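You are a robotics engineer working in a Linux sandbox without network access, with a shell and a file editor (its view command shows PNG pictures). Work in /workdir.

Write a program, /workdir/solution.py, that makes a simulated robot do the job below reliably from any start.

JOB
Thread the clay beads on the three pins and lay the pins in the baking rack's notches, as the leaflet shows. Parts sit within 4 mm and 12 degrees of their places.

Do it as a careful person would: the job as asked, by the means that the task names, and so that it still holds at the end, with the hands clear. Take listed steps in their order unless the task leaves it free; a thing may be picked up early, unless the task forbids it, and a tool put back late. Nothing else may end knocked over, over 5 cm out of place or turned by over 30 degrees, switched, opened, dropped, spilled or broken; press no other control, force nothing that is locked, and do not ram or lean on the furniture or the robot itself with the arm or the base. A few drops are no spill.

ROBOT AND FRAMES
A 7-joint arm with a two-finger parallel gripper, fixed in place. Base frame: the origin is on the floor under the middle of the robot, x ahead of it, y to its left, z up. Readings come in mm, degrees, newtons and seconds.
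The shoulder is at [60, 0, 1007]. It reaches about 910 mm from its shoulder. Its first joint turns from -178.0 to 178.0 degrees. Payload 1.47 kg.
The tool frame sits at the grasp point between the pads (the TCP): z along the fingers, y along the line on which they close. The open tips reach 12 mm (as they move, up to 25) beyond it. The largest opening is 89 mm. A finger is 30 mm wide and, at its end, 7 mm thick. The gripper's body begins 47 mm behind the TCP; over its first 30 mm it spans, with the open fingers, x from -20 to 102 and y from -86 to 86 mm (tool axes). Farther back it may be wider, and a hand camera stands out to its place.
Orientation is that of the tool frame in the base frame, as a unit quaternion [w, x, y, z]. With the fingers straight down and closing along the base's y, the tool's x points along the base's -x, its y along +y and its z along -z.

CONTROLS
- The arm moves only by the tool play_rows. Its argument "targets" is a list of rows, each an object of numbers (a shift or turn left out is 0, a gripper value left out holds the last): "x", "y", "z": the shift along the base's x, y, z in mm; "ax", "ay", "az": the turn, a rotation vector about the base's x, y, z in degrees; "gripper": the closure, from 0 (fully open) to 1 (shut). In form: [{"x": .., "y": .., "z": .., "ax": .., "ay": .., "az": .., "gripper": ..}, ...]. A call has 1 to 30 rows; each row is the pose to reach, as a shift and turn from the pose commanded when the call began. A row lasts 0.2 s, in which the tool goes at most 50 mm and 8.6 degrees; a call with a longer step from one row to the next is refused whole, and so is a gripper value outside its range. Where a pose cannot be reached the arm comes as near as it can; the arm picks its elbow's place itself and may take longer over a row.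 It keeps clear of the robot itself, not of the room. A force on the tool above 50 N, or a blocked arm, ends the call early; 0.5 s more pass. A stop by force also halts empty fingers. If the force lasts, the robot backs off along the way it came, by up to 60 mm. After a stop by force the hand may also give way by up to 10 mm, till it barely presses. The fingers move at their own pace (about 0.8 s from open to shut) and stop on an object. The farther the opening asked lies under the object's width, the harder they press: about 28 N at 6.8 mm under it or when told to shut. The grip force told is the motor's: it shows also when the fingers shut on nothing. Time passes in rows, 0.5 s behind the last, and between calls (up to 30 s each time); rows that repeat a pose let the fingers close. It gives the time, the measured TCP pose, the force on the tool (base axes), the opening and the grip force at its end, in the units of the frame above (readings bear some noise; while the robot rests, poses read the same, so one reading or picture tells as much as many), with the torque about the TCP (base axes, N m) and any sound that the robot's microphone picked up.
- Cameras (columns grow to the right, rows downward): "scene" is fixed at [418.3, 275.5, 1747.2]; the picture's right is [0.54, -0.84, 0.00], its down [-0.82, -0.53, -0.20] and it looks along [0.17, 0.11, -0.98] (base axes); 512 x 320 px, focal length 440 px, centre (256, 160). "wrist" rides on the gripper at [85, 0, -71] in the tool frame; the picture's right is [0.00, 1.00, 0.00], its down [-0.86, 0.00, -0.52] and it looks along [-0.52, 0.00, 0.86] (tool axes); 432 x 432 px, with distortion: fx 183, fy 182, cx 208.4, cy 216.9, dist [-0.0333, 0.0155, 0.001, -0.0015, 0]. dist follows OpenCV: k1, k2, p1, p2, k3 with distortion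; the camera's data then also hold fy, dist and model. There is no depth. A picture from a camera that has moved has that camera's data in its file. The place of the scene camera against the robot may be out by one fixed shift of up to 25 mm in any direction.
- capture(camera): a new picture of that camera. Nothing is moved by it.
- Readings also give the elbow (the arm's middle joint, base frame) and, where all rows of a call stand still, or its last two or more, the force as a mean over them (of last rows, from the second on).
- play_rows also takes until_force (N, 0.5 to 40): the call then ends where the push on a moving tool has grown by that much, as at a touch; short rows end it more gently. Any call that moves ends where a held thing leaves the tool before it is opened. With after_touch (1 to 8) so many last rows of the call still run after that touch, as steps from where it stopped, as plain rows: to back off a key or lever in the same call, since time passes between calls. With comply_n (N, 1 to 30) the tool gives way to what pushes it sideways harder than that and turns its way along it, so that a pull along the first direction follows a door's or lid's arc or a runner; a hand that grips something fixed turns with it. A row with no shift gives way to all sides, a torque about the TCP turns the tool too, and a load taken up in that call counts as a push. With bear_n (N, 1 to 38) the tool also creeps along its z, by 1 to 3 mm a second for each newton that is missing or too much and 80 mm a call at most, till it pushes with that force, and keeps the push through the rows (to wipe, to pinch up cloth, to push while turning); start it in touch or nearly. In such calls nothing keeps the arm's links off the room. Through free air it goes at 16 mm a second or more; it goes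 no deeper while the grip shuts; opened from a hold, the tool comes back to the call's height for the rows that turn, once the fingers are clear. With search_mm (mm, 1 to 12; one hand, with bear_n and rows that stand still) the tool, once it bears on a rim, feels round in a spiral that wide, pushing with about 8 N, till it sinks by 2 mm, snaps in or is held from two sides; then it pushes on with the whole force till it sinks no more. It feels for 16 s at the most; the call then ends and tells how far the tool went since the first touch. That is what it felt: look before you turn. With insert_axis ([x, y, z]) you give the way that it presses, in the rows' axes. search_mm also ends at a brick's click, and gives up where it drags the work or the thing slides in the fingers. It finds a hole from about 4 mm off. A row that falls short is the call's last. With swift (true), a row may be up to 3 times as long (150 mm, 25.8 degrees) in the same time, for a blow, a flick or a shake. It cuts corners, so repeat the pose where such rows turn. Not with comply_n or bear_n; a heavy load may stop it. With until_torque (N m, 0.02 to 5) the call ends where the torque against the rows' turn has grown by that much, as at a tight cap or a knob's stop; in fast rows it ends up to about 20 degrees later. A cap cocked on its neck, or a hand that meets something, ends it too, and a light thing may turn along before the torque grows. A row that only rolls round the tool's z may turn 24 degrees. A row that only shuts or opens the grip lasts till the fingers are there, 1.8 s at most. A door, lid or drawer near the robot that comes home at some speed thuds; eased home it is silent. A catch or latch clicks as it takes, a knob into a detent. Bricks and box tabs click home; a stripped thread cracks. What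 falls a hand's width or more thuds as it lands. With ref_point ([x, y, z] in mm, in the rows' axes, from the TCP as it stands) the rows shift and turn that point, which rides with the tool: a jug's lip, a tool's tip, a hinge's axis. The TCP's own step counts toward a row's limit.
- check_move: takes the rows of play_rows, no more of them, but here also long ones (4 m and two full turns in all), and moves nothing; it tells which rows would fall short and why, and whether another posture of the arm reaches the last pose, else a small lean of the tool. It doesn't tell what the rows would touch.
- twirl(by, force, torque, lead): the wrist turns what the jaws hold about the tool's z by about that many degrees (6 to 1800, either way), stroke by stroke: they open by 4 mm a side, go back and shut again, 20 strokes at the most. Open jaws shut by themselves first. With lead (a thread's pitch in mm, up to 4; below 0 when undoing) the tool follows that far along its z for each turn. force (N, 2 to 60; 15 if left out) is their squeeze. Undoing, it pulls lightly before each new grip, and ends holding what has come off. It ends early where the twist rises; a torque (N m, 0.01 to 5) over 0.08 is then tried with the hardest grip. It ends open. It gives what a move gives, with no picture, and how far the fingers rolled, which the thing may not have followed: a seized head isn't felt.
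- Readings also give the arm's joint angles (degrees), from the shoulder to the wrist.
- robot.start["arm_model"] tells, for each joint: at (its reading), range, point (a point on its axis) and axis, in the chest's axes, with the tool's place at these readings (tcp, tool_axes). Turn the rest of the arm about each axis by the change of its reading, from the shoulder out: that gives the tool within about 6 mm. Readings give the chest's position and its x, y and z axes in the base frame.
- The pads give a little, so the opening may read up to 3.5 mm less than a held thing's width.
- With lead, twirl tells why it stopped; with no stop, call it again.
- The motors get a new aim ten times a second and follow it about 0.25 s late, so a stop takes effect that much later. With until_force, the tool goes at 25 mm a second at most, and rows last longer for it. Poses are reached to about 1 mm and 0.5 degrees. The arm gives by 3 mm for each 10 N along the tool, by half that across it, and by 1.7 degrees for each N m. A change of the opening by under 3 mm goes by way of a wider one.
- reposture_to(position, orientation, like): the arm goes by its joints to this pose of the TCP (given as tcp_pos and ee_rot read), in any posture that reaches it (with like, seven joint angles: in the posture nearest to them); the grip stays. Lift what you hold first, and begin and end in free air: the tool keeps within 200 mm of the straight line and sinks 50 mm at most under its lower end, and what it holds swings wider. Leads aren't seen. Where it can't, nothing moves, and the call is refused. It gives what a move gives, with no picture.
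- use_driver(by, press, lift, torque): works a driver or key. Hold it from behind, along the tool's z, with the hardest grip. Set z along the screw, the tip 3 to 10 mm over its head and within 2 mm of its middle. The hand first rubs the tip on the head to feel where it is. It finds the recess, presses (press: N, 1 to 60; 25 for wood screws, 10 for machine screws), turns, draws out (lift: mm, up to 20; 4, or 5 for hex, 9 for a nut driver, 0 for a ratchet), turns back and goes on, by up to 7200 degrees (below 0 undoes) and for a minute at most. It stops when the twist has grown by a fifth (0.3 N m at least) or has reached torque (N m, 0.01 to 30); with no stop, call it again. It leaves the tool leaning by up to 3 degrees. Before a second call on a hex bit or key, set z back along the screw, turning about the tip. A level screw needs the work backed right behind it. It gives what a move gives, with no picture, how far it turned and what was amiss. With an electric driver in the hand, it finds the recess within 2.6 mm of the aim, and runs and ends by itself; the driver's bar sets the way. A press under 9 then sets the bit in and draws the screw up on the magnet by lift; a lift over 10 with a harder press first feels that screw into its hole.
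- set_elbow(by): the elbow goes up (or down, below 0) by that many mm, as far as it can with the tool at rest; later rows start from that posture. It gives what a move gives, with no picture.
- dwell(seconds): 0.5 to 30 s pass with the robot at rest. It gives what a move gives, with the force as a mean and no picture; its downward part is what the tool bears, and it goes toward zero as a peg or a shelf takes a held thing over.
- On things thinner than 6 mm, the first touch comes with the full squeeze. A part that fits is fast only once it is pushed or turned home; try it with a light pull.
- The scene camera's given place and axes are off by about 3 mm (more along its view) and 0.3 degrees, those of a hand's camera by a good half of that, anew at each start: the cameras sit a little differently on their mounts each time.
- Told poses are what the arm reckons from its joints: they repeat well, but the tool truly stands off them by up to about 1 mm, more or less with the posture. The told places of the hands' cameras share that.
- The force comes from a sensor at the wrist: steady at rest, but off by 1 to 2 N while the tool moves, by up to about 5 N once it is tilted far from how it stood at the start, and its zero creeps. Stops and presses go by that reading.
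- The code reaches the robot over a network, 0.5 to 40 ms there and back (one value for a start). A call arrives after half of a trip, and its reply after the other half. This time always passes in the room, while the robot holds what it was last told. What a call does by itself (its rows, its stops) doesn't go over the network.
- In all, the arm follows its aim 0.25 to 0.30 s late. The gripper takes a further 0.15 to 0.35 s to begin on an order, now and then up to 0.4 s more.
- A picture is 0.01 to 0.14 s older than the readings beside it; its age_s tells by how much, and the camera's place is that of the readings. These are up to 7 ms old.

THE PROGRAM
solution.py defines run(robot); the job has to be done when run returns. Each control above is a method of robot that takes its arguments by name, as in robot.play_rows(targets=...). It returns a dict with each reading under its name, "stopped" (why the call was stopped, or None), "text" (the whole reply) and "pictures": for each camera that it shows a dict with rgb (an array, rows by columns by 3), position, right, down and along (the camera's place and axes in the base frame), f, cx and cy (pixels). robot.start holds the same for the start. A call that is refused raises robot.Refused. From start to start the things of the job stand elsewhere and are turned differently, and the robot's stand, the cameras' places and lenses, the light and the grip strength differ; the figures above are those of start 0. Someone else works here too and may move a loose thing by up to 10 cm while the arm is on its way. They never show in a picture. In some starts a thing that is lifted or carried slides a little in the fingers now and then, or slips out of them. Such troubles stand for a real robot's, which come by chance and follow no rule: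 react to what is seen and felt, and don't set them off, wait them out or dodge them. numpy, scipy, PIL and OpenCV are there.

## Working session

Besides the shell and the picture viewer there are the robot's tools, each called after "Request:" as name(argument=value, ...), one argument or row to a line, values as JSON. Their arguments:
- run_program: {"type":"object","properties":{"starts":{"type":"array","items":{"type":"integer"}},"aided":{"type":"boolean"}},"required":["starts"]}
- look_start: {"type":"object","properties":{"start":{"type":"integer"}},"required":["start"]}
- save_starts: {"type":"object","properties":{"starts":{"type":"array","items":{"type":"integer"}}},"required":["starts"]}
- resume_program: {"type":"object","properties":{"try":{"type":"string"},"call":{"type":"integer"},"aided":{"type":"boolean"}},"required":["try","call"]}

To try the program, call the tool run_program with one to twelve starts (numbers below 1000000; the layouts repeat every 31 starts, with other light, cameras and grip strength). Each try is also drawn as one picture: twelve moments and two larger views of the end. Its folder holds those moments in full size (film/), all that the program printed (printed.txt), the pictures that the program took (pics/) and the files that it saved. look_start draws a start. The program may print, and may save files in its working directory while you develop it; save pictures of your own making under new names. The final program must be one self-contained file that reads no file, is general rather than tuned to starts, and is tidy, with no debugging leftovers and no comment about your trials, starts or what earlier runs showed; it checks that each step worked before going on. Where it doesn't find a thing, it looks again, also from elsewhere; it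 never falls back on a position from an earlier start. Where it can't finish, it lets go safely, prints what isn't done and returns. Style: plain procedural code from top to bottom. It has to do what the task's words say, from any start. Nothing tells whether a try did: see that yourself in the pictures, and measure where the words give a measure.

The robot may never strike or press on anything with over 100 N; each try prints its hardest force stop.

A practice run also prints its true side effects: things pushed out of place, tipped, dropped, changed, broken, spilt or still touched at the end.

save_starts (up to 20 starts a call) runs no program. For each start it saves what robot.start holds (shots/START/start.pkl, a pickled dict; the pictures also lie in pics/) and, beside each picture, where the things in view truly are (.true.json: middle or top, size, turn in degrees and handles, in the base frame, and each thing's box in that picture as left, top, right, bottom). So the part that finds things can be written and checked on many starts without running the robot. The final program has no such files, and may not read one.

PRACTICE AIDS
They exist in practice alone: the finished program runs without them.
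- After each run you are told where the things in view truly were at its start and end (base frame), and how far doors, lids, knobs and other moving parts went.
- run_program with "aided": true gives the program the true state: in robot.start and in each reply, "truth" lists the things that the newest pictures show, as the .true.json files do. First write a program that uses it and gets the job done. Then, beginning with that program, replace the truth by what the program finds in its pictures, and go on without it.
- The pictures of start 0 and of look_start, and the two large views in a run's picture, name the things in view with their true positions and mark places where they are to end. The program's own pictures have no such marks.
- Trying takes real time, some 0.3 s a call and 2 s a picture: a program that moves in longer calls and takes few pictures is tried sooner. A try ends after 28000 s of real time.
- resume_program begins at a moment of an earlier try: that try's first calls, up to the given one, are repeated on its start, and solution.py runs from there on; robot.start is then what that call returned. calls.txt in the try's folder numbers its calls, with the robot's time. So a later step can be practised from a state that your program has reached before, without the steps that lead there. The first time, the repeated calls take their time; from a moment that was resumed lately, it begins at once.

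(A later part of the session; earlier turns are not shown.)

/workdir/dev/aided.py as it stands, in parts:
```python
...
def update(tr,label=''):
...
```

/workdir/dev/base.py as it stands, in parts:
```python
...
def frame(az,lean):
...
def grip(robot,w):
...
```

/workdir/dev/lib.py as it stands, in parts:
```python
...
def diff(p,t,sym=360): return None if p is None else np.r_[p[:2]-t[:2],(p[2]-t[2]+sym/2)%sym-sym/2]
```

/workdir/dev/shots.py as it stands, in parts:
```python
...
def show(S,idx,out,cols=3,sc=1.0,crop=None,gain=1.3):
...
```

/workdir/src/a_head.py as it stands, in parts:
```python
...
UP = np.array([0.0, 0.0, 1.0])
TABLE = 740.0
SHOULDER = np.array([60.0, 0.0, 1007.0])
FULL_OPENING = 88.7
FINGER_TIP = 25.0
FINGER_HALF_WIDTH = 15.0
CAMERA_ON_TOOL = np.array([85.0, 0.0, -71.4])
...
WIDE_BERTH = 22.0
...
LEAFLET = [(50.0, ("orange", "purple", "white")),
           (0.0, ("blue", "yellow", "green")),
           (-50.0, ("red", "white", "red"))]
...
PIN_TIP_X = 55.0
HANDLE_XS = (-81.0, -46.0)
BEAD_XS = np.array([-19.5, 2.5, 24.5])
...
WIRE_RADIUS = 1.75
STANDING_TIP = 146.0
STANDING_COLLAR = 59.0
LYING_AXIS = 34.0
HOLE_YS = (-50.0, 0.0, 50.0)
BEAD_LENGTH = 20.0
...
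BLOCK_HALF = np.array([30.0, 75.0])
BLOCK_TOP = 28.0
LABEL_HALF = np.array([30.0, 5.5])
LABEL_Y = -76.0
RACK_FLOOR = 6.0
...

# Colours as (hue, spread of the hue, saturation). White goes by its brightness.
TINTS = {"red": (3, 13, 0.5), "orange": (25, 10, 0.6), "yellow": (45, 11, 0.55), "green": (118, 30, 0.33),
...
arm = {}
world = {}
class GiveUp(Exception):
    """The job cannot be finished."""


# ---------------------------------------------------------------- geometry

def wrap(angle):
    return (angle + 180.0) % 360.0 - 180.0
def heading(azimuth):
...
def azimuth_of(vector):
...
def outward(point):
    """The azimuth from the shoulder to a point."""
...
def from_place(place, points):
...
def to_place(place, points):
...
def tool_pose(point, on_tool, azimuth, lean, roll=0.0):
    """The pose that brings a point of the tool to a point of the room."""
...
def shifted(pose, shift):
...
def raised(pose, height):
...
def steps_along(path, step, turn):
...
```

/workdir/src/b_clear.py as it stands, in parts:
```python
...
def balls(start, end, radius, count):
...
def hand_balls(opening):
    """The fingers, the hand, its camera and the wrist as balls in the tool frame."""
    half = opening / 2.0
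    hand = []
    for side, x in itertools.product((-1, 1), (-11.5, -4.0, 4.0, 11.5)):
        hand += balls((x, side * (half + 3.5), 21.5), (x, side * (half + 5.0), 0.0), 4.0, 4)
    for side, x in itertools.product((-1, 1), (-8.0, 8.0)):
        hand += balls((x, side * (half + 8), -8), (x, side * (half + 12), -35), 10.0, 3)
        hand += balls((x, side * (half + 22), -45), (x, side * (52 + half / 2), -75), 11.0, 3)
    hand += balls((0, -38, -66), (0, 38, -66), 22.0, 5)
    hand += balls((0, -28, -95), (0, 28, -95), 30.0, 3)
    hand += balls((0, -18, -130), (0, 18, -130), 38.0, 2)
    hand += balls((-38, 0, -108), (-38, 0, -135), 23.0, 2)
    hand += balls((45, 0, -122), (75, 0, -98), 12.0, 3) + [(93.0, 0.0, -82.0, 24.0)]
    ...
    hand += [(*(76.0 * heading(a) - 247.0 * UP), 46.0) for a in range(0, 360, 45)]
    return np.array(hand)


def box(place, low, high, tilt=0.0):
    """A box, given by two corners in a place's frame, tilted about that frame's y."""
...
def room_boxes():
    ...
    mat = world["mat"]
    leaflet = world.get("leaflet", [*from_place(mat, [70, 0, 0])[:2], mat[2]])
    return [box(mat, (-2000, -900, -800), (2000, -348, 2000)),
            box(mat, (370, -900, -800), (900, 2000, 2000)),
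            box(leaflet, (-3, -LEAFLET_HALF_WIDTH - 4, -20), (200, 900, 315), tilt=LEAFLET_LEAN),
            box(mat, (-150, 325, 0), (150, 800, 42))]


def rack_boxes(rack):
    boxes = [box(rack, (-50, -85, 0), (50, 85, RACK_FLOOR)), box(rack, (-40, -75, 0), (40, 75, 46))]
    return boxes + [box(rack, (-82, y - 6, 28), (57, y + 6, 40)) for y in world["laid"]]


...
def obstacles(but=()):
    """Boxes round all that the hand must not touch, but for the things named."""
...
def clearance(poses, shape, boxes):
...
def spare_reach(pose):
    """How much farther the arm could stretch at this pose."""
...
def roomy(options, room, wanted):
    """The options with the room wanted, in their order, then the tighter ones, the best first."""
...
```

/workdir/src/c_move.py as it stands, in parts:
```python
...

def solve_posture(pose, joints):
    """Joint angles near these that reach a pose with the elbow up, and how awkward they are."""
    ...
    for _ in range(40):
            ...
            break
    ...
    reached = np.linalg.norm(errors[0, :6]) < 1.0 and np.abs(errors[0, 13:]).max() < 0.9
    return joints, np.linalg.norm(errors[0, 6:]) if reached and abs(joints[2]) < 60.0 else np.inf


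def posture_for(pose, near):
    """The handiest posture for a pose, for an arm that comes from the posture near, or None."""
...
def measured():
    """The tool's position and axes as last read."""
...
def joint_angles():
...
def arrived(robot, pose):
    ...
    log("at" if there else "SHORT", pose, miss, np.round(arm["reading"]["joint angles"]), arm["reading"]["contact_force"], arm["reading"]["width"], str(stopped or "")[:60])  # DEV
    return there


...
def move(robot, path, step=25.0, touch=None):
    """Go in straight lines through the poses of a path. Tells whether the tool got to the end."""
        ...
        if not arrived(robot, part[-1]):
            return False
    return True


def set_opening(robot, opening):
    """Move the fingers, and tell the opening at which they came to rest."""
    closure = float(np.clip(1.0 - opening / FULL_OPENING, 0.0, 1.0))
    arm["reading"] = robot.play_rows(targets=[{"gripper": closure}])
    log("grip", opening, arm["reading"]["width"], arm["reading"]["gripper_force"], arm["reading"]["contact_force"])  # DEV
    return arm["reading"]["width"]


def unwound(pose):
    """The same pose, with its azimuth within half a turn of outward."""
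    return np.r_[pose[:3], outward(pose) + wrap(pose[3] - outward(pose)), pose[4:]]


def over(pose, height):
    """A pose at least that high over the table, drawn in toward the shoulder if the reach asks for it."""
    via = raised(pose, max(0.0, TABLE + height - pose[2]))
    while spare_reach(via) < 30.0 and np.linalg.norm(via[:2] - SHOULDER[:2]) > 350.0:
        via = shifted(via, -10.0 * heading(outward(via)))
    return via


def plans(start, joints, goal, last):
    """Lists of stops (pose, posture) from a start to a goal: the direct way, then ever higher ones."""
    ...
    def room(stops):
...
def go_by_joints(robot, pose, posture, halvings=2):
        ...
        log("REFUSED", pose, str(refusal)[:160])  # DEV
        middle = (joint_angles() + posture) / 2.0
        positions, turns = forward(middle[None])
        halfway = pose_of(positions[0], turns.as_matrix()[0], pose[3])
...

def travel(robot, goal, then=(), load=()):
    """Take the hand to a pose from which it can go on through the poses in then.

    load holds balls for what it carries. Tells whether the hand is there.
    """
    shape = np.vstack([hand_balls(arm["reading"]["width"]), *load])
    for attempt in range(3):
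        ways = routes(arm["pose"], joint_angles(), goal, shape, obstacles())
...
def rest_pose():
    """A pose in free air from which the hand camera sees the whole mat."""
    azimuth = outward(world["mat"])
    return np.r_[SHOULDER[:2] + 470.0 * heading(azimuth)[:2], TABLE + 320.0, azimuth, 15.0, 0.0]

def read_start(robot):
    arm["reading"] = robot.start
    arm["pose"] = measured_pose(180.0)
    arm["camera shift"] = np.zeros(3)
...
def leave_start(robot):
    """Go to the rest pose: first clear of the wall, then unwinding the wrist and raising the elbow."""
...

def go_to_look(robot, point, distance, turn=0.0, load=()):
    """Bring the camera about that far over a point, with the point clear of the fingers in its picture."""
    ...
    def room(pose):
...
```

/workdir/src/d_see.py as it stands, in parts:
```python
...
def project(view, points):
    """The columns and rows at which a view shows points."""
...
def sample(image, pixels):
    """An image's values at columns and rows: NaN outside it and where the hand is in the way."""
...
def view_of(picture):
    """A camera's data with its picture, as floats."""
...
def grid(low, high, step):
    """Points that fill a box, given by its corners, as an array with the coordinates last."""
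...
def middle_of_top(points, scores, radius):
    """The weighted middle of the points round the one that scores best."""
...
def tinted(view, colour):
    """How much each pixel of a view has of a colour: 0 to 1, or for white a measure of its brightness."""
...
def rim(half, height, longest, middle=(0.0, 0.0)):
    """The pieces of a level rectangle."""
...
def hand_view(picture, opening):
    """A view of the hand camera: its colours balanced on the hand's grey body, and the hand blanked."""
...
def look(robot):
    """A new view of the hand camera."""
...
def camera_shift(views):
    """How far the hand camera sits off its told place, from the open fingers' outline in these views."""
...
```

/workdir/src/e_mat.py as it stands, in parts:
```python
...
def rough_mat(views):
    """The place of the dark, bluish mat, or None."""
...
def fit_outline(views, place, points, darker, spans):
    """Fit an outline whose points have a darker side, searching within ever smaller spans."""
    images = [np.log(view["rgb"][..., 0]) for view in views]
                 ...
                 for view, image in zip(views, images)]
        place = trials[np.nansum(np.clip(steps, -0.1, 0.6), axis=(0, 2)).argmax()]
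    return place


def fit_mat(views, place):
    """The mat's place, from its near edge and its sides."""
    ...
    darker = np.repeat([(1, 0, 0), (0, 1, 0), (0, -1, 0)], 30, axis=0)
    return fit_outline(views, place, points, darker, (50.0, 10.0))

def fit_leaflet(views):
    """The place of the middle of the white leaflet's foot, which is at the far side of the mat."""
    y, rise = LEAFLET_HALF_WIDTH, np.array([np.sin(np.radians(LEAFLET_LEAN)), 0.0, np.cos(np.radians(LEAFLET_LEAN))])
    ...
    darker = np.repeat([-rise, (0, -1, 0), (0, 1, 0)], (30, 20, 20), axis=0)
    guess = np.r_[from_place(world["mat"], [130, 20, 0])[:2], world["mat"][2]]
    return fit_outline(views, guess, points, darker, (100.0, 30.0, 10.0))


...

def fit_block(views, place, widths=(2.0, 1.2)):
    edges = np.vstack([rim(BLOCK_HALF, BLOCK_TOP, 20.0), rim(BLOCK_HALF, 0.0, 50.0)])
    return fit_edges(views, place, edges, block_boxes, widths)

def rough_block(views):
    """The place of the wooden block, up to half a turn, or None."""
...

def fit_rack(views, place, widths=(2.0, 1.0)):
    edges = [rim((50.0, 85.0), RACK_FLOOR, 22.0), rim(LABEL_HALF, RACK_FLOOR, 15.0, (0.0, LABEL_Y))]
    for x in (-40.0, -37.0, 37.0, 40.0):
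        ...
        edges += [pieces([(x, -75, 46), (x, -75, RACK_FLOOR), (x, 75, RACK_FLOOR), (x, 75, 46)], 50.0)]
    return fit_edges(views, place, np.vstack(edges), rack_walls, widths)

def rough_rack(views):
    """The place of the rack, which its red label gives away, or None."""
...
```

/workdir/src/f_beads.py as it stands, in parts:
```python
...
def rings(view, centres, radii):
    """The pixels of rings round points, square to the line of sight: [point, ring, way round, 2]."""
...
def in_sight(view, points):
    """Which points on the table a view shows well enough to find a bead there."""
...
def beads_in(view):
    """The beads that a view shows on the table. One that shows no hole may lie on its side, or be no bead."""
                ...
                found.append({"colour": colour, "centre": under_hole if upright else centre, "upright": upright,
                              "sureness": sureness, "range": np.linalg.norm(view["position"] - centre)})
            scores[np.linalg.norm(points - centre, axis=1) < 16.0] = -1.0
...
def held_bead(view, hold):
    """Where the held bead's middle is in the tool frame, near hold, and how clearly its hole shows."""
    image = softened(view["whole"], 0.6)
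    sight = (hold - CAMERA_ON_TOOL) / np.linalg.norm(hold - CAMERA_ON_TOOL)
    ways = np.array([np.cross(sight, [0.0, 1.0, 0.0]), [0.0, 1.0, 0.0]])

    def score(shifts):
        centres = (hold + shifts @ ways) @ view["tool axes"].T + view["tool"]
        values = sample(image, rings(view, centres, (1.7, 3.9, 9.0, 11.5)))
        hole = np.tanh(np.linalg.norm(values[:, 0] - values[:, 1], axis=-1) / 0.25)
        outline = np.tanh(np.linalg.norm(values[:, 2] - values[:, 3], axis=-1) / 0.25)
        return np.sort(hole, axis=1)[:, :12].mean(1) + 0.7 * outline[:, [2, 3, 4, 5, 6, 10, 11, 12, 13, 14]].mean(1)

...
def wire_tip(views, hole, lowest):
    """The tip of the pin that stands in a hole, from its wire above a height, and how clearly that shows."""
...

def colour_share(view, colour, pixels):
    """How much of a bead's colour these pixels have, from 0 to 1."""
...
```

View /workdir/view/a.png

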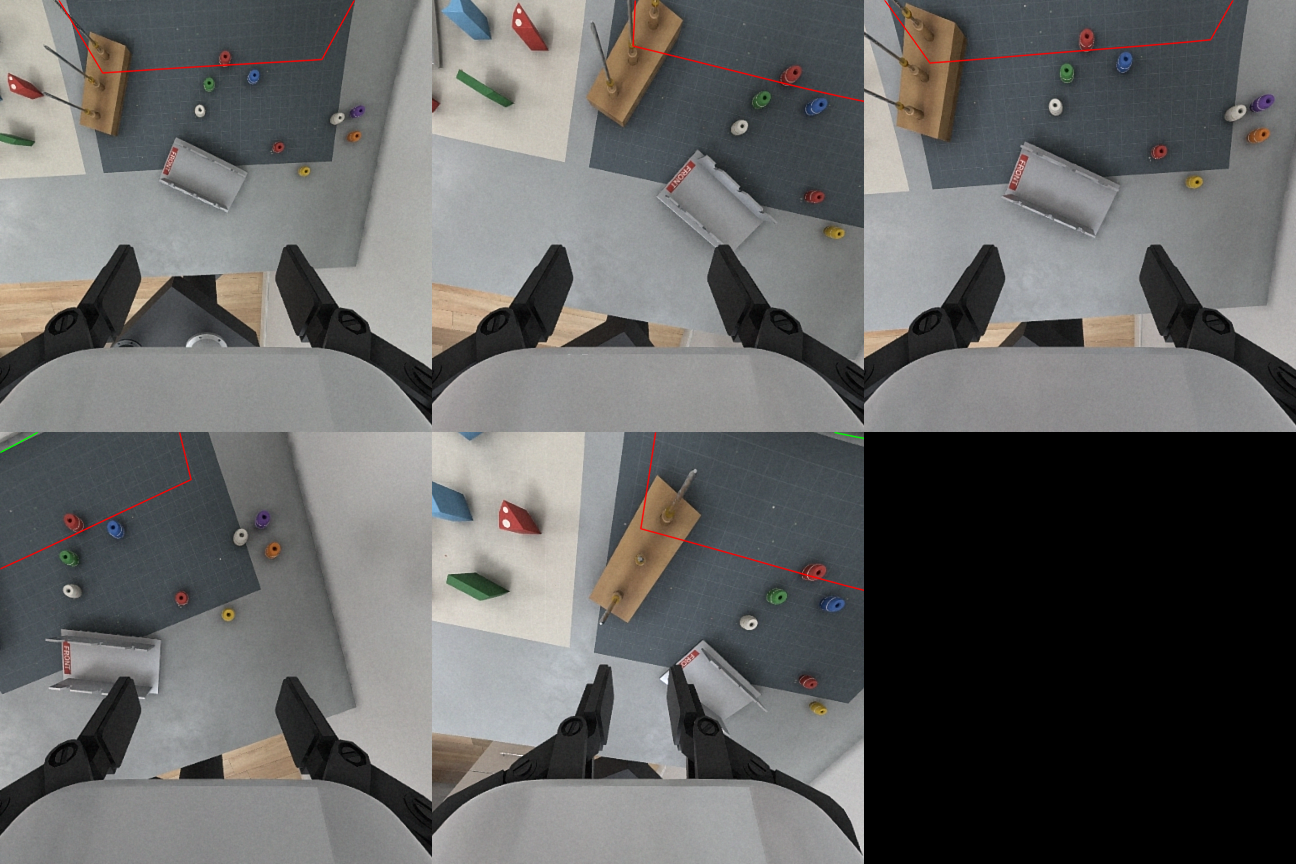

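```bash
cd /workdir && cp -r src src_v0 && python - <<'E'
import re
def edit(p,*pairs):
    s=open(p).read()
    for a,b in pairs:
        assert a in s,(p,a)
        s=s.replace(a,b)
    open(p,'w').write(s)
def cut(p,start,end,new=''):
    s=open(p).read(); i=s.index(start); j=s.index(end,i) if end else len(s)
    open(p,'w').write(s[:i]+new+s[j:])

edit('src/a_head.py',
('''    """The job cannot be finished."""
''','''    """The job cannot be finished."""


class Slipped(Exception):
    """The fingers have lost what they held."""
'''),
('''LABEL_HALF =''','''RACK_HALF = np.array([50.0, 85.0])
LABEL_HALF ='''),
('''# Colours as''','''# The grips. A pin is held by the end of its wire, at a point of the fingers' edge.
BEAD_OPENING = 38.0
PIN_OPENING = 20.0
RACK_OPENING = 30.0
PIN_HOLD = np.array([-FINGER_HALF_WIDTH, 0.0, 17.0])
PIN_COVER = 13.0
PIN_SHIFT = 1.0

# Colours as'''))

edit('src/b_clear.py',
('''    leaflet = world.get("leaflet", [*from_place(mat, [70, 0, 0])[:2], mat[2]])
''',''),
('box(leaflet, (-3,','box(world["leaflet"], (-3,'),
('box(rack, (-50, -85, 0), (50, 85, RACK_FLOOR))','box(rack, (*-RACK_HALF, 0), (*RACK_HALF, RACK_FLOOR))'),
('''    return np.array(hand)
''','''    return np.array(hand + arm["load"])
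'''),
('''"""The fingers, the hand, its camera and the wrist as balls in the tool frame."""''','''"""The fingers, the hand, its camera, the wrist and the load as balls in the tool frame."""'''))

edit('src/c_move.py',
('''    return joints, np.linalg.norm(errors[0, 6:]) if reached and abs(joints[2]) < 60.0 else np.inf
''','''    return joints, np.linalg.norm(errors[0, 6:]) if reached and steady(joints) and abs(joints[2]) < 60.0 else np.inf
'''),
('''def solve_posture(''','''def steady(joints):
    """The arm cannot hold still where both its shoulder and its wrist are straight."""
    return np.hypot(joints[1], joints[5]) > 14.0


def solve_posture('''),
('''    return there
''','''    if arm["reading"]["width"] < 0.5 * arm["held"]:
        arm.update(held=0.0, load=[])
        raise Slipped()
    return there
'''),
('''    closure = float(np.clip(1.0 - opening / FULL_OPENING, 0.0, 1.0))
''','''    arm.update(held=0.0, load=[])
    closure = float(np.clip(1.0 - opening / FULL_OPENING, 0.0, 1.0))
'''),
('''def unwound(''','''def grip(robot, least, most):
    """Shut the fingers, and tell whether they hold a thing of such a width."""
    width = set_opening(robot, 0.0)
    arm["held"] = width if least < width < most else 0.0
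    return arm["held"] > 0.0


def unwound('''),
('''        middle = (joint_angles() + posture) / 2.0
''','''        middle = max((joint_angles() + share * (posture - joint_angles()) for share in (0.5, 0.35, 0.65)), key=steady)
'''),
('''def travel(robot, goal, then=(), load=()):
    """Take the hand to a pose from which it can go on through the poses in then.

    load holds balls for what it carries. Tells whether the hand is there.
    """
    shape = np.vstack([hand_balls(arm["reading"]["width"]), *load])
''','''def travel(robot, goal, then=()):
    """Take the hand to a pose from which it can go on through the poses in then. Tells whether it is there."""
    shape = hand_balls(arm["reading"]["width"])
'''),
('''            return False
    return False


def rest_pose''','''            return False
    return False


def room_on(way, shape, boxes):
    """The least room and reach that the hand has on a way through poses."""
    spare = min(spare_reach(pose) for pose in way) - 5.0
    return spare if spare < 0.0 else min(spare, clearance([way[0], *steps_along(way, 15.0, 10.0)], shape, boxes))


def reach(robot, poses, way_to, wanted, but=(), opening=None):
    """Choose among poses, and go to where the way to the chosen one begins. Gives that pose, or None.

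    The first pose is taken whose way has the room wanted from all but the things named.
    """
    shape, boxes = hand_balls(opening or arm["reading"]["width"]), obstacles(but)
    for pose in itertools.islice(roomy(poses, lambda pose: room_on(way_to(pose), shape, boxes), wanted), 16):
        first, *then = way_to(pose)
        if travel(robot, first, then):
            log("reached", pose, room_on(way_to(pose), shape, boxes))  # DEV
            return pose
    log("NO REACH")  # DEV
    return None


def rest_pose'''),
('TABLE + 320.0, azimuth, 15.0, 0.0]','TABLE + 320.0, azimuth, 30.0, 0.0]'),
('''"""A pose in free air from which the hand camera sees the whole mat."""''','''"""A pose in free air from which the hand camera sees the whole mat and the leaflet's foot."""'''),
('''    arm["reading"] = robot.start
    arm["pose"]''','''    arm.update(reading=robot.start, held=0.0, load=[])
    arm["pose"]'''),
)
cut('src/c_move.py','def go_to_look',None,'''def go_to_look(robot, point, distance, turn=0.0):
    """Bring the camera about that far over a point, with the point clear of the fingers in its picture."""
    sight = np.array([-0.19, 0.0, 0.98])
    options = sorted(itertools.product(range(-120, 121, 20), (0, 10, 20, 30, -10), (0, 30, 60, 100)),
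                     key=lambda o: abs(o[0] - turn) / 3.0 + abs(o[1]) * 1.5 + o[2] * 0.7)
    poses = (tool_pose(point, CAMERA_ON_TOOL + sight * (distance + more), outward(point) + aside, 11.0 + slant)
             for aside, slant, more in options)
    return reach(robot, poses, lambda pose: [pose], 20.0) is not None
''')

edit('src/e_mat.py',
('''"""Fit an outline whose points have a darker side, searching within ever smaller spans."""''','''"""Fit an outline whose points have a darker side, within ever smaller spans. Gives its place and contrast."""'''),
('''        place = trials[np.nansum(np.clip(steps, -0.1, 0.6), axis=(0, 2)).argmax()]
    return place
''','''        contrasts = np.nansum(np.clip(steps, -0.1, 0.6), axis=(0, 2)) / len(points)
        place = trials[contrasts.argmax()]
    return place, contrasts.max()
'''),
('darker, (50.0, 10.0))','darker, (50.0, 10.0))[0]'),
('''    """The place of the middle of the white leaflet's foot, which is at the far side of the mat."""''','''    """The place of the middle of the white leaflet's foot. Unseen, it is given plenty of room."""'''),
('''    guess = np.r_[from_place(world["mat"], [130, 20, 0])[:2], world["mat"][2]]
    return fit_outline(views, guess, points, darker, (100.0, 30.0, 10.0))
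''','''    guess, nearest = (np.r_[from_place(world["mat"], spot)[:2], world["mat"][2]] for spot in ([130, 20, 0], [70, -40, 0]))
    place, contrast = fit_outline(views, guess, points, darker, (100.0, 30.0, 10.0)) if views else (None, 0.0)
    log("leaflet", place, float(contrast))  # DEV
    return place if contrast > 0.15 else nearest
'''),
('rim((50.0, 85.0), RACK_FLOOR','rim(RACK_HALF, RACK_FLOOR'),
('def fit_block(views, place, widths=(2.0, 1.2)):','def fit_block(views, place):'),
('edges, block_boxes, widths)','edges, block_boxes, (2.0, 1.2))'),
('def fit_rack(views, place, widths=(2.0, 1.0)):','def fit_rack(views, place):'),
('rack_walls, widths)','rack_walls, (2.0, 1.0))'),
)

edit('src/f_beads.py',
(''', "range": np.linalg.norm(view["position"] - centre)})''','})'),
('''    sight = (hold - CAMERA_ON_TOOL) / np.linalg.norm(hold - CAMERA_ON_TOOL)
    ways = np.array([np.cross(sight, [0.0, 1.0, 0.0]), [0.0, 1.0, 0.0]])
''','''    ways = np.array([np.cross(UP @ view["tool axes"], [0.0, 1.0, 0.0]), [0.0, 1.0, 0.0]])
'''),
('''        values = sample(image, rings(view, centres, (1.7, 3.9, 9.0, 11.5)))
        hole = np.tanh(np.linalg.norm(values[:, 0] - values[:, 1], axis=-1) / 0.25)
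        outline = np.tanh(np.linalg.norm(values[:, 2] - values[:, 3], axis=-1) / 0.25)
''','''        hole, outline = (np.tanh(np.linalg.norm(np.diff(sample(image, pixels), axis=1)[:, 0], axis=-1) / 0.25)
                         for pixels in (rings(view, centres + UP * BEAD_LENGTH / 2.0, (1.6, 3.7)),
                                        rings(view, centres, (9.0, 11.5))))
'''))
cut('src/f_beads.py','def colour_share',None,'''def lying_axis(view, centre):
    """The azimuth of a lying bead's hole, up to half a turn: it runs across the bead's stripes."""
    offsets = grid((-7.5, -7.5, 0), (7.5, 7.5, 0), 0.5)[:, :, 0]
    radii = np.linalg.norm(offsets, axis=-1)
    skin = centre + offsets + UP * np.sqrt(np.maximum(105.0 - radii ** 2, 0.0))[..., None]
    light = np.nan_to_num(sample(np.log(view["rgb"].min(-1)), project(view, skin)))
    slopes = np.array(np.gradient(light - cv2.GaussianBlur(light, (0, 0), 3.0)))[:, radii < 6.5]
    return azimuth_of(np.linalg.eigh(slopes @ slopes.T)[1][:, -1])


def colour_share(view, colour, pixels):
    """How much of a bead's colour these pixels have, from 0 to 1."""
    if colour == "white":
        return np.exp(-(sample(view["hsv"][..., 1], pixels) / 0.3) ** 4)
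    return sample(tinted(view, colour), pixels)


def shows_stack(views, hole, colours):
    """Whether views show these beads on the pin that stands in a hole."""
    shares = []
    for view, (k, colour) in itertools.product(views, enumerate(colours)):
        centre = from_place(world["block"], [0.0, hole, STANDING_COLLAR + BEAD_LENGTH * (k + 0.5)])
        front = centre + 10.0 * heading(azimuth_of(view["position"] - centre))
        shares.append(np.nan_to_num(colour_share(view, colour, rings(view, front[None], (1.0, 2.5)))).mean())
    log("stack", np.array(shares) * 10)  # DEV
    return np.reshape(shares, (len(views), -1)).max(0).min() > 0.3


# ---------------------------------------------------------------- measuring a pin in the rack

def along_pin(view, notch, xs, radius, turns):
    """The pixels of lines along a laid pin, turned about its axis from the side that faces the camera."""
    camera = to_place(world["rack"], view["position"])
    turns = np.radians(turns) + np.arctan2(camera[1] - notch, camera[2] - LYING_AXIS)
    ways = np.column_stack([0.0 * turns, np.sin(turns), np.cos(turns)])
    axis = np.array([[x, notch, LYING_AXIS] for x in xs])
    return project(view, from_place(world["rack"], axis[:, None] + radius * ways))


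def laid_beads(view, notch, colours):
    """The x of the beads on a laid pin, from their colours and two stripes each, and how clearly they show."""
    xs = np.arange(-55.0, 55.0, 0.25)
    skin = along_pin(view, notch, xs, 9.0, (-30, -15, 0, 15, 30))

    def at(profile, *offsets):
        return np.array([np.interp(xs + offset, xs, profile) for offset in offsets])

    light = sample(np.log(view["rgb"].min(-1)), skin).mean(1)
    ridge = np.nan_to_num(light - at(light, -1.7, 1.7).mean(0))
    scores = []
    for colour in colours:
        stripes = at(np.tanh(ridge / (-0.2 if colour == "white" else 0.4)), -4.3, 4.3)
        share = at(np.nan_to_num(colour_share(view, colour, skin).mean(1)), -7.5, -1.0, 1.0, 7.5)
        scores.append((stripes.min(0) + stripes.mean(0) + 1.0) * share.mean(0) / 3.0)
    triples = grid((-40, 19, 19), (5, 36, 36), 0.5).reshape(-1, 3).cumsum(1)
    each = np.column_stack([np.interp(triples[:, k], xs, scores[k]) for k in range(3)])
    return middle_of_top(triples, each.sum(1), 1.2), each[each.sum(1).argmax()].min()


def laid_handle(view, notch):
    """How far a laid pin lies off its place along its length, from its handle, and how clearly that shows."""
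    xs, shifts = np.arange(-115.0, -10.0, 0.25), np.arange(-25.0, 25.0, 0.25)
    sides = [sample(tinted(view, "wood"), along_pin(view, notch, xs, 6.0, (turn - 20, turn, turn + 20))).mean(1)
             for turn in (0, 180)]
    wood = np.nan_to_num(np.minimum(*sides))
    outer, inner = HANDLE_XS
    probes = ((outer - 1.5, -0.2), (outer + 1.5, 0.2), ((outer + inner) / 2.0, 0.2), (inner - 1.5, 0.6), (inner + 1.5, -0.6))
    scores = sum(weight * np.interp(shifts + x, xs, wood) for x, weight in probes)
    return middle_of_top(shifts[:, None], scores, 3.0)[0], scores.max()
''')
E
cat > src/g_track.py <<'E'


# ---------------------------------------------------------------- keeping track of things

def views_from(robot, spots, distance, turn=0.0):
    """One by one, views from over each of these spots that the arm can get to."""
    for spot in spots:
        if go_to_look(robot, spot, distance, turn):
            yield look(robot)


def lookouts():
    return list(from_place(world["mat"], [(-150, 130, 0), (40, 130, 0), (40, -170, 0), (-150, -170, 0)]))


def search_views(robot, last=None):
    """One by one, views of where a thing last was, of the whole table, and closer ones of its parts."""
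    yield from views_from(robot, ([] if last is None else [np.r_[last[:2], TABLE]]) + lookouts(), 300.0)
    spots = [(x, y * way, 0) for x, way in ((60, 1), (-110, -1), (-280, 1)) for y in (-250, -85, 85, 250)]
    yield from views_from(robot, from_place(world["mat"], spots), 230.0, turn=40.0)


def note_beads(view):
    """Bring the list of loose beads up to date with a view."""
    def outdated(bead):
        centre = bead["centre"][None]
        return (np.linalg.norm(centre - view["position"]) < 330.0 and in_sight(view, centre)[0]
                and np.isfinite(sample(view["rgb"], rings(view, centre, (13.0,)))).all())

    beads = beads_in(view) + [bead for bead in world["beads"] if not outdated(bead)]
    world["beads"] = []
    for bead in sorted(beads, key=lambda bead: -bead["sureness"]):
        if all(np.linalg.norm(bead["centre"] - other["centre"]) > 15.0 for other in world["beads"]):
            world["beads"].append(bead)


def forget(bead):
    world["beads"] = [other for other in world["beads"] if other is not bead]


def has_moved(view, name):
    """Whether a view shows that the block or the rack is no longer where it was."""
    fit, half = (fit_block, BLOCK_HALF) if name == "block" else (fit_rack, RACK_HALF)
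    outline = from_place(world[name], rim(half, BLOCK_TOP, 20.0)[:, 0])
    sight = outline - view["position"]
    shown = np.isfinite(sample(view["rgb"][..., 0], project(view, outline)))
    if np.mean(shown & (-sight[:, 2] > 0.45 * np.linalg.norm(sight, axis=1))) < 0.5:
        return False
    place, quality = fit([view], world[name])
    change = place - world[name]
    moved = quality < 0.14 or np.linalg.norm(change[:2]) > 5.0 or abs(change[2]) > 3.0
    log("MOVED" if moved else "still", name, change, float(quality), true_error(name))  # DEV
    return moved


def find(robot, name):
    """Search for the block or the rack."""
    last = world.get(name)
    for view in search_views(robot, last):
        place = rough_block([view]) if name == "block" else rough_rack([view])
        if place is not None:
            if name == "block" and last is not None:
                place[2] = last[2] + wrap(2.0 * (place[2] - last[2])) / 2.0
            world[name] = place
            log("FOUND", name, place, true_error(name))  # DEV
            if "block" in world and "rack" in world:
                note_beads(view)
            return
    raise GiveUp(f"the {name} is nowhere to be seen")


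def find_mat(robot):
    """Find the mat in the first pictures, or else in new ones from higher up."""
    pictures = robot.start["pictures"]
    views = [view_of(pictures["scene"]), hand_view(pictures["wrist"], arm["reading"]["width"])]
    for _ in range(3):
        world["mat"] = rough_mat(views)
        if world["mat"] is not None:
            return
        move(robot, [shifted(arm["pose"], 50.0 * UP - 30.0 * heading(outward(arm["pose"])))])
        views = [view_of(robot.capture(camera="scene")["pictures"]["scene"]), look(robot)]
    raise GiveUp("the mat is nowhere to be seen")


def survey(robot):
    """Find the mat, the leaflet, the block, the rack and the beads."""
    find_mat(robot)
    world["leaflet"] = fit_leaflet([])
    leave_start(robot)
    views = [look(robot)]
    world["mat"] = fit_mat(views, world["mat"])
    world["leaflet"] = fit_leaflet(views)
    views += views_from(robot, lookouts(), 310.0)
    arm["camera shift"] = camera_shift(views)
    for view in views:
        view["position"] = view["position"] + view["tool axes"] @ arm["camera shift"]
    world["mat"] = fit_mat(views, world["mat"])
    world["leaflet"] = fit_leaflet(views)
    for name, place in (("block", rough_block(views)), ("rack", rough_rack(views))):
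        if place is None:
            find(robot, name)
        else:
            world[name] = place
    for view in views:
        note_beads(view)
    log_survey()  # DEV
E
cat > src/h_beads.py <<'E'


# ---------------------------------------------------------------- handling beads

def bead_hold(lean):
    """Where the fingers take an upright bead: near the corner of their tips, which stays clear of the table."""
    inset = 8.0 / (np.cos(np.radians(lean)) + np.sin(np.radians(lean)))
    return np.array([inset - FINGER_HALF_WIDTH, 0.0, FINGER_TIP - inset])


def from_above(pose):
    return [raised(pose, 50.0), pose]


def bead_grips(bead):
    """Poses in which to take a bead, the handiest first. The camera then looks down the hole of an upright one."""
    options = sorted(itertools.product(range(-130, 131, 10), (45, 50, 40, 55, 35, 60, 30)),
                     key=lambda o: abs(o[0]) + 6.0 * abs(o[1] - 45))
    return (tool_pose(bead["centre"], bead_hold(lean), outward(bead["centre"]) + aside, lean) for aside, lean in options)


def go_over_bead(robot, colour, last):
    """Bring the hand over a bead of a colour, searching first near last if need be. Gives the bead and its grip."""
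    views, tried = search_views(robot, last), []
    for upright in (True, False):
        while True:
            beads = [bead for bead in world["beads"] if bead["colour"] == colour and bead["upright"] == upright]
            for bead in sorted(beads, key=lambda bead: -bead["sureness"]):
                if all(np.linalg.norm(bead["centre"] - centre) > 3.0 for centre in tried):
                    pose = reach(robot, bead_grips(bead), from_above, 8.0, but=[bead])
                    if pose is not None:
                        return bead, pose
                    tried.append(bead["centre"])
            sure = any(bead["colour"] == colour and bead["sureness"] > 0.95 and colour != "white" for bead in world["beads"])
            view = None if upright and sure and not tried else next(views, None)
            if view is None:
                break
            log("SEARCH", colour)  # DEV
            note_beads(view)
    raise GiveUp(f"no {colour} bead is to be seen where the hand can get at it")


def take_bead(robot, bead, pose):
    """From over a bead, go down, grip it and lift it. Tells whether the fingers hold it."""
    forget(bead)
    taken = move(robot, [raised(pose, 25.0)], step=10.0) and move(robot, [pose], step=5.0, touch=5.0) and grip(robot, 18.0, 23.0)
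    if not taken:
        log("MISSED")  # DEV
        set_opening(robot, BEAD_OPENING)
    move(robot, [raised(pose, 50.0)])
    return taken


def put_down(robot, hold, lean):
    """Set what the fingers hold on a free spot of the mat, and let go of it."""
    spots = from_place(world["mat"], grid((-150, -200, 10), (50, 200, 10), 40.0).reshape(-1, 3))
    spots = sorted(spots, key=lambda spot: np.linalg.norm(spot - arm["pose"][:3]))
    poses = (tool_pose(spot, hold, outward(spot) + aside, lean) for aside in (0, 45, -45, 90, -90) for spot in spots)
    pose = reach(robot, poses, from_above, 30.0, opening=BEAD_OPENING)
    if pose is None:
        raise GiveUp("there is no room to put down what the fingers hold")
    log("PUT DOWN")  # DEV
    if move(robot, [raised(pose, 14.0)], step=5.0, touch=4.0):
        move(robot, [raised(pose, -3.0)], step=1.0, touch=4.0)
    set_opening(robot, BEAD_OPENING)
    move(robot, [raised(pose, 50.0)], step=10.0)


def stand_up(robot, bead, axis):
    """Take a lying bead along its hole, tip the hand back, and set the bead on its end."""
    hold, out = np.array([-7.4, 0.0, 21.0]), outward(bead["centre"])
    asides = sorted((wrap(axis - out), wrap(axis + 180.0 - out)), key=abs)
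    poses = [tool_pose(bead["centre"] + UP, hold, out + aside + off, lean)
             for off in (0, 12, -12) for lean in (60, 55, 50) for aside in asides]
    pose = reach(robot, poses, from_above, 6.0, but=[bead])
    log("STAND UP", axis, pose)  # DEV
    if pose is None:
        forget(bead)
    elif take_bead(robot, bead, pose):
        put_down(robot, hold, -18.0)


def fetch_bead(robot, colour, last):
    """Pick up a bead of a colour, upright. Gives the lean of the hand that holds it."""
    set_opening(robot, BEAD_OPENING)
    for _ in range(12):
        planned, pose = go_over_bead(robot, colour, last)
        last = planned["centre"]
        view = look(robot)
        moved = [name for name in ("block", "rack") if has_moved(view, name)]
        for name in moved:
            find(robot, name)
        if moved:
            continue
        note_beads(view)
        bead = min(world["beads"], key=lambda bead: np.linalg.norm(bead["centre"] - last), default=None)
        if bead is None or bead["colour"] != colour or np.linalg.norm(bead["centre"] - last) > 10.0:
            log("GONE", colour, last)  # DEV
            continue
        log("bead", colour, float(bead["sureness"]), bead["centre"] - last, true_error(colour + " clay bead", bead["centre"]))  # DEV
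        pose = shifted(pose, bead["centre"] - last)
        if not bead["upright"]:
            stand_up(robot, bead, lying_axis(view, bead["centre"]))
            last = arm["pose"][:3]
        elif room_on(from_above(pose), hand_balls(BEAD_OPENING), obstacles([bead])) > 0.0:
            if take_bead(robot, bead, pose):
                return pose[4]
            note_beads(look(robot))
    raise GiveUp(f"the fingers get no hold of a {colour} bead")


def sight_pin(robot, hole, lean):
    """Look at a standing pin from two sides. Gives its tip, the azimuth from which to get at it, and the views."""
    stack = STANDING_COLLAR + BEAD_LENGTH * len(world["standing"][hole])

    def way_to(pose):
        sides = [shifted(pose, 25.0 * UP + 85.0 * heading(pose[3] + aside)) for aside in (145.0, -145.0)]
        return sides + [raised(pose, 25.0), raised(pose, stack + 7.0 - STANDING_TIP)]

    for _ in range(5):
        tip = from_place(world["block"], [0.0, hole, STANDING_TIP])
        asides = sorted(range(-130, 131, 10), key=lambda aside: abs(abs(aside) - 35) + 15 * (aside > 0))
        poses = [tool_pose(tip, bead_hold(lean), outward(tip) + aside, lean) for aside in asides]
        pose = reach(robot, poses, way_to, 10.0, but=[hole], opening=BEAD_OPENING)
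        if pose is None:
            return None
        views = [look(robot)]
        if not has_moved(views[0], "block") and move(robot, [way_to(pose)[1]]):
            views.append(look(robot))
            if not has_moved(views[1], "block"):
                world["block"] = fit_block(views, world["block"])[0]
                tip = from_place(world["block"], [0.0, hole, STANDING_TIP])
                seen, clearness = wire_tip(views, hole, min(max(stack + 8.0, 95.0), 125.0))
                log("wire", seen - tip, float(clearness), true_error("baking pin", tip + 0.6 * (clearness > 0.1) * (seen - tip) - 68 * UP))  # DEV
                return tip + (0.6 if clearness > 0.1 else 0.0) * (seen - tip), pose[3], views
        find(robot, "block")
    raise GiveUp("the block does not stay in one place")


def lower_to_seat(robot, seat):
    """Lower a held bead down its pin. Tells whether it came to bear within a few mm of the pose seat."""
    for _ in range(3):
        if move(robot, [raised(seat, 7.0)], step=5.0, touch=4.0) or arm["pose"][2] < seat[2] + 9.0:
            return not move(robot, [raised(seat, -6.0)], step=1.0, touch=4.0)
        log("EARLY STOP", arm["pose"][2] - seat[2])  # DEV
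        move(robot, [raised(arm["pose"], 2.0)])
        if arm["pose"][2] > world_height(STANDING_TIP):
            break
    return False


def world_height(height):
    return TABLE + height + 8.0


def thread_bead(robot, hole, lean):
    """Put the held bead on a standing pin. Tells whether it is on; if not, the fingers still hold it."""
    depth = STANDING_TIP - STANDING_COLLAR - BEAD_LENGTH * (len(world["standing"][hole]) + 0.5)
    for offset in [np.zeros(3)] * 2 + [2.5 * heading(turn) for turn in (0, 180, 90, 270)]:
        sighted = sight_pin(robot, hole, lean)
        if sighted is None:
            return False
        tip, azimuth, views = sighted
        hold, clearness = held_bead(views[-1], bead_hold(lean))
        log("held", hold - bead_hold(lean), float(clearness), true_error("clay bead", views[-1]["tool"] + views[-1]["tool axes"] @ hold))  # DEV
        if clearness < 0.55:
            return False
        pose = tool_pose(tip + offset, hold, azimuth, lean)
        seated = move(robot, [raised(pose, 25.0), raised(pose, 18.0)]) and lower_to_seat(robot, raised(pose, -depth))
        log("THREAD" if seated else "NOT THREADED", arm["pose"][2] - pose[2] + depth)  # DEV
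        if seated:
            set_opening(robot, BEAD_OPENING)
        move(robot, [raised(pose, 25.0)], step=15.0)
        if seated:
            return True
    return False


def add_bead(robot, hole, colour):
    """Fetch a bead of a colour and thread it on a standing pin."""
    last = None
    for _ in range(5):
        try:
            lean = fetch_bead(robot, colour, last)
            if thread_bead(robot, hole, lean):
                world["standing"][hole].append(colour)
                return
            put_down(robot, bead_hold(lean), lean)
        except Slipped:
            log("SLIPPED bead", arm["reading"]["text"][:300])  # DEV
            robot.dwell(seconds=3.0)
        last = arm["pose"][:3]
    raise GiveUp(f"the {colour} bead does not go on its pin")
E
cat > src/i_pins.py <<'E'


# ---------------------------------------------------------------- handling pins

def sight_rack(robot, notch):
    """Look at a pair of notches from the side of the handles and that of the tips, and note the rack's place."""
    for _ in range(5):
        rack, views = world["rack"], []
        across = wrap(2.0 * (rack[2] + 90.0 - outward(rack))) / 2.0
        for view in views_from(robot, from_place(rack, [(-65.0, notch, 0.0), (55.0, notch, 0.0)]), 185.0, across):
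            if has_moved(view, "rack"):
                break
            views.append(view)
        if len(views) == 2:
            world["rack"] = fit_rack(views, rack)[0]
            log("rack", world["rack"], true_error("rack"))  # DEV
            return views
        find(robot, "rack")
    raise GiveUp("the rack cannot be made out")


def pin_load(lean):
    """Balls for a pin that was taken at this lean."""
    down = np.array([-np.sin(np.radians(lean)), 0.0, np.cos(np.radians(lean))])
    return balls(PIN_HOLD + 20.0 * down, PIN_HOLD + 118.0 * down, 10.0, 10)


def lay_poses(notch, lean):
    """Poses in which a pin that was taken at this lean lies in its notches."""
    seat = from_place(world["rack"], [PIN_TIP_X + PIN_SHIFT - PIN_COVER, notch, LYING_AXIS])
    azimuth = outward(seat) + wrap(world["rack"][2] - outward(seat))
    return [tool_pose(seat, PIN_HOLD, azimuth, lean - 90.0, roll) for roll in (0, 15, -15, 30, -30)]


def can_lay(notch, lean, hole):
    shape, boxes = hand_balls(PIN_OPENING), obstacles([hole, "rack"])
    return any(room_on(from_above(pose), shape, boxes) > 3.0 and posture_for(pose, joint_angles()) is not None
               for pose in lay_poses(notch, lean))


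def take_pin(robot, hole, notch):
    """Draw a pin out of the block by the end of its wire. Gives the lean of the hand that holds it, or None."""
    def way_to(pose):
        return [shifted(pose, 25.0 * UP - 50.0 * heading(pose[3])), pose, raised(pose, 30.0),
                shifted(pose, 75.0 * UP - 10.0 * heading(pose[3]))]

    sighted = sight_pin(robot, hole, 45.0)
    if sighted is None or not shows_stack(sighted[2], hole, world["standing"][hole]):
        raise GiveUp("the threaded pin does not stand in the block")
    tip = sighted[0]
    leans = [lean for lean in (75.0, 70.0, 65.0) if can_lay(notch, lean, hole)]
    options = sorted(itertools.product(leans, range(-90, 91, 15)), key=lambda o: abs(o[1]) - 4.0 * o[0])
    poses = [tool_pose(tip - PIN_COVER * UP, PIN_HOLD, outward(tip) + aside, lean) for lean, aside in options]
    set_opening(robot, PIN_OPENING)
    pose = reach(robot, poses, way_to, 6.0, but=[hole])
    if pose is None:
        raise GiveUp("the hand finds no way to take the pin to its notches")
    if not (move(robot, [pose], step=5.0, touch=4.0) and grip(robot, 2.0, 6.0)):
        log("MISSED pin")  # DEV
        set_opening(robot, PIN_OPENING)
        move(robot, way_to(pose)[:1], step=10.0)
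        return None
    move(robot, way_to(pose)[2:], step=12.0)
    arm["load"] = pin_load(pose[4])
    return pose[4]


def tip_pin(robot, lean):
    """In free air, tip the held pin till it is nearly level, its beads still resting on its collar."""
    azimuth = outward(arm["pose"])
    poses = [np.r_[SHOULDER[:2] + distance * heading(azimuth)[:2], TABLE + height, azimuth, lean - 75.0, 0.0]
             for height in (245.0, 290.0) for distance in (520.0, 460.0, 580.0)]
    if reach(robot, poses, lambda pose: [pose], WIDE_BERTH) is None:
        raise GiveUp("there is no room to turn the pin")


def lay_pin(robot, notch, lean):
    """Lay the held pin in its notches and let go of it."""
    for _ in range(5):
        pose = reach(robot, lay_poses(notch, lean), from_above, 5.0, but=["rack"], opening=PIN_OPENING)
        if pose is None:
            raise GiveUp("the hand finds no way to the rack's notches")
        if not has_moved(look(robot), "rack"):
            log("over", true_error("baking pin", from_place(world["rack"], [-13 + PIN_SHIFT, notch, 84])))  # DEV
            move(robot, [raised(pose, 25.0)], step=12.0)
            for _ in range(2):
                if move(robot, [raised(pose, 1.0)], step=3.0, touch=4.0):
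                    break
            log("LAY", arm["pose"][2] - pose[2])  # DEV
            if arm["pose"][2] < pose[2] + 6.0 and not has_moved(look(robot), "rack"):
                set_opening(robot, PIN_OPENING)
                world["laid"].append(notch)
                move(robot, [raised(pose, 50.0)], step=15.0)
                return
            move(robot, [raised(pose, 50.0)], step=12.0)
        sight_rack(robot, notch)
    raise GiveUp("the pin does not go down into its notches")


def move_pin(robot, hole, notch):
    """Take a threaded pin from the block to the rack."""
    colours = world["standing"][hole]
    for _ in range(4):
        sight_rack(robot, notch)
        try:
            lean = take_pin(robot, hole, notch)
            if lean is not None:
                del world["standing"][hole]
                tip_pin(robot, lean)
                lay_pin(robot, notch, lean)
                return
        except Slipped:
            log("SLIPPED pin", arm["reading"]["text"][:300])  # DEV
            world["standing"][hole] = colours
        set_opening(robot, BEAD_OPENING)
    raise GiveUp("the fingers get no hold of the pin")


def measure_pin(robot, notch, colours):
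    """How far a laid pin and its beads lie off their places along the rack, or None if they do not show there."""
    views = sight_rack(robot, notch)
    fits = [laid_beads(view, notch, colours) for view in views]
    shift, clearness = laid_handle(views[0], notch)
    log("laid", notch, shift, float(clearness), *[np.r_[xs, 10 * c] for xs, c in fits], true_laid(notch))  # DEV
    best, most = max(fits, key=lambda fit: fit[1])
    if most < 0.4:
        return None
    xs = np.mean([xs for xs, clear in fits if clear > 0.4 and np.abs(xs - best).max() < 3.0], axis=0)
    return (shift if clearness > 0.45 else xs[0] + 22.0), xs - BEAD_XS


def slide(robot, notch, x, width, change):
    """Grip a laid pin or its beads from above, at x, and shift that along the rack. Tells whether the hand got there."""
    point, along = from_place(world["rack"], [x, notch, LYING_AXIS]), change * heading(world["rack"][2])
    asides = sorted((wrap(world["rack"][2] + flip - outward(point)) for flip in (0.0, 180.0)), key=abs)
    poses = [tool_pose(point, np.array([0.0, 0.0, 19.0]), outward(point) + aside, lean, roll)
             for lean in (0, 10, -10) for roll in (0, 10, -10, 20, -20) for aside in asides]
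    pose = reach(robot, poses, lambda pose: [raised(pose, 40.0), pose, shifted(pose, along)], 5.0, but=["rack"])
    log("SLIDE", x, width, change)  # DEV
    if pose is not None and not has_moved(look(robot), "rack"):
        if move(robot, [pose], step=5.0, touch=4.0):
            set_opening(robot, width - 3.5)
            move(robot, [shifted(pose, along)], step=1.0, touch=6.0)
            set_opening(robot, RACK_OPENING)
        move(robot, [np.r_[arm["pose"][:2], raised(pose, 40.0)[2:]]], step=12.0)
    return pose is not None


def settle_pin(robot, notch, colours):
    """Shift a laid pin and its beads to where the leaflet shows them. Tells whether all are within 4 mm of that."""
    set_opening(robot, RACK_OPENING)
    for tries_left in range(5, -1, -1):
        found = measure_pin(robot, notch, colours)
        if found is None:
            found = measure_pin(robot, notch, colours)
        if found is None:
            raise GiveUp("a laid pin does not show in its notches")
        shift, misses = found
        first, pair = misses[0] - shift / 2.0, misses[1:].mean() - shift / 2.0
        if tries_left == 0:
            break
        if not -0.5 < shift < 2.8:
            change = PIN_SHIFT - shift
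            grips = ((np.mean(HANDLE_XS) - 1.0 + shift, 12.0), (57.5 - min(change, 0.0), 2.0 * WIRE_RADIUS))
            shifted_any = any(slide(robot, notch, x, width, change) for x, width in grips)
        elif abs(pair) > 1.3:
            middle = min(BEAD_XS[1:].mean() + misses[1:].mean(), 20.5 + min(pair, 0.0))
            shifted_any = slide(robot, notch, middle, 20.5, -pair)
        elif first > 2.0 or misses[0] < -3.0:
            shifted_any = slide(robot, notch, max(first, 0.0) - 20.5, 20.5, -first)
        else:
            break
        if not shifted_any:
            break
    return max(abs(shift), np.abs(misses).max()) < 4.0


# ---------------------------------------------------------------- the job

def withdraw(robot):
    """Put down whatever the fingers still hold, and take the hand clear of everything."""
    try:
        if arm["load"]:
            put_down(robot, PIN_HOLD, -8.0)
        elif arm["held"]:
            put_down(robot, bead_hold(arm["pose"][4]), arm["pose"][4])
        if world.get("leaflet") is not None and not travel(robot, rest_pose()):
            move(robot, [raised(arm["pose"], 100.0)])
    except (GiveUp, Slipped, robot.Refused) as trouble:
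        print("The hand could not be taken clear:", trouble)


def run(robot):
    read_start(robot)
    world.clear()
    world.update(beads=[], laid=[], standing={hole: [] for hole in HOLE_YS})
    done = {}
    try:
        survey(robot)
        for notch, colours in LEAFLET:
            hole = min(world["standing"], key=lambda y: np.linalg.norm(from_place(world["block"], [0, y, 0]) - SHOULDER))
            for colour in colours:
                add_bead(robot, hole, colour)
            move_pin(robot, hole, notch)
            done[colours] = settle_pin(robot, notch, colours)
        for notch, colours in LEAFLET[:-1]:
            done[colours] = False
            done[colours] = settle_pin(robot, notch, colours)
    except (GiveUp, robot.Refused) as trouble:
        print("Stopped:", trouble)
    withdraw(robot)
    for _, colours in LEAFLET:
        print("Done:" if done.get(colours) else "Not done:", "the pin with", ", ".join(colours), "in its notches")
E
cat > src/z_dev.py <<'E'


import pickle, sys, traceback
SHOTS=[]; LABEL=['']; LOGFILE=[None]
def fmt(x):
    if isinstance(x,np.ndarray): return str(np.round(x.astype(float),1).tolist())
    if isinstance(x,(float,np.floating)): return '%.2f'%x
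    return str(x)
def log(*a):
    open('log.txt','a').write(' '.join(['%.0f'%arm['reading']['time_s']]+[fmt(x) for x in a]).replace('\n',' | ')+'\n')
def keep_shot(r):
    p=dict(r['pictures']['wrist']); names=[]; f=sys._getframe(2)
    while f and f.f_code.co_name!='run': names.append(f.f_code.co_name); f=f.f_back
    names=[n for n in names if n not in('views_from','search_views')]
    p['label']=LABEL[0] or '<'.join(names[:2]); p['truth']=r.get('truth'); p['tcp']=measured(); p['width']=arm['reading']['width']; p['time']=arm['reading']['time_s']; p['shift']=arm['camera shift']
    p['png']=cv2.imencode('.png',p.pop('rgb'))[1]; p['world']=pickle.loads(pickle.dumps(world)); SHOTS.append(p)
    log('shot',len(SHOTS)-1,p['label'])
def last_truth(name,near=None,back=1):
    c=[t for s in SHOTS[:-back-1:-1] for t in (s['truth'] or []) if name in t['name']]
    if near is not None: c.sort(key=lambda t:np.linalg.norm(np.array(t['centre'])-near))
    return c[0] if c else None
def true_error(name,at=None,back=1):
    t=last_truth(name,at,back)
    if t is None: return 'err ?'
    if at is not None: return 'err %s tilt %s'%(fmt(at-t['centre']),t['tilt'])
    sym=180 if name=='block' else 360
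    return 'err '+fmt(np.r_[world[name][:2]-t['centre'][:2],(world[name][2]-t['yaw']+sym/2)%sym-sym/2])
def true_laid(notch):
    t=last_truth('rack')
    if t is None: return ''
    P=[(u['name'],to_place([*t['centre'][:2],t['yaw']],u['centre'])) for u in SHOTS[-1]['truth']]
    return 'true %s %s'%(fmt(np.array([p[0]+13 for n,p in P if 'baking pin' in n and abs(p[1]-notch)<12 and abs(p[0])<45])),fmt(np.sort([p[0] for n,p in P if 'clay' in n and abs(p[1]-notch)<12 and abs(p[0])<45])))
def log_survey():
    L=last_truth('bead leaflet',back=9)
    if L: log('leaflet err',world['leaflet']-np.r_[np.array(L['centre'][:2])-96.5*heading(L['yaw']+90)[:2],L['yaw']+90])
    log('SURVEY block',true_error('block',back=9),'rack',true_error('rack',back=9),'beads',[(b['colour'][:2]+('' if b['upright'] else '?'),round(float(b['sureness']),1)) for b in world['beads']])
real_run=run
def run(robot):
    try: real_run(robot)
    except Exception: log('CRASH',traceback.format_exc()); raise
    finally: pickle.dump(SHOTS,open('shots.pkl','wb'))
E
dev/mk.sh; python -c "import solution"; python dev/e5.py 013 011 2>&1 | tail -8
```

```text
011_start4 3 [-2.5  -0.62 -0.22] block 2.6/3.0 wire 1.6/1.8 held 2.3/2.6 block-held 0.5/0.8 wire-held 0.9/1.1 minq [0.36 0.31 1.31] max [0.2  1.57]
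011_start6 3 [ 1.09 -0.03 -2.69] block 1.2/1.4 wire 1.6/1.7 held 1.0/1.2 block-held 0.4/0.5 wire-held 0.7/1.0 minq [0.37 0.2  1.03] max [0.31 0.84]
W 0 [0.77 1.44 2.28 2.58]
W 0.3 [0.74 1.49 1.83 2.44]
W 0.4 [0.72 1.53 1.99 2.4 ]
W 0.5 [0.77 1.48 2.16 2.36]
W 0.6 [0.82 1.54 2.21 2.34]
W 1 [1.   2.01 2.32 3.03]
```

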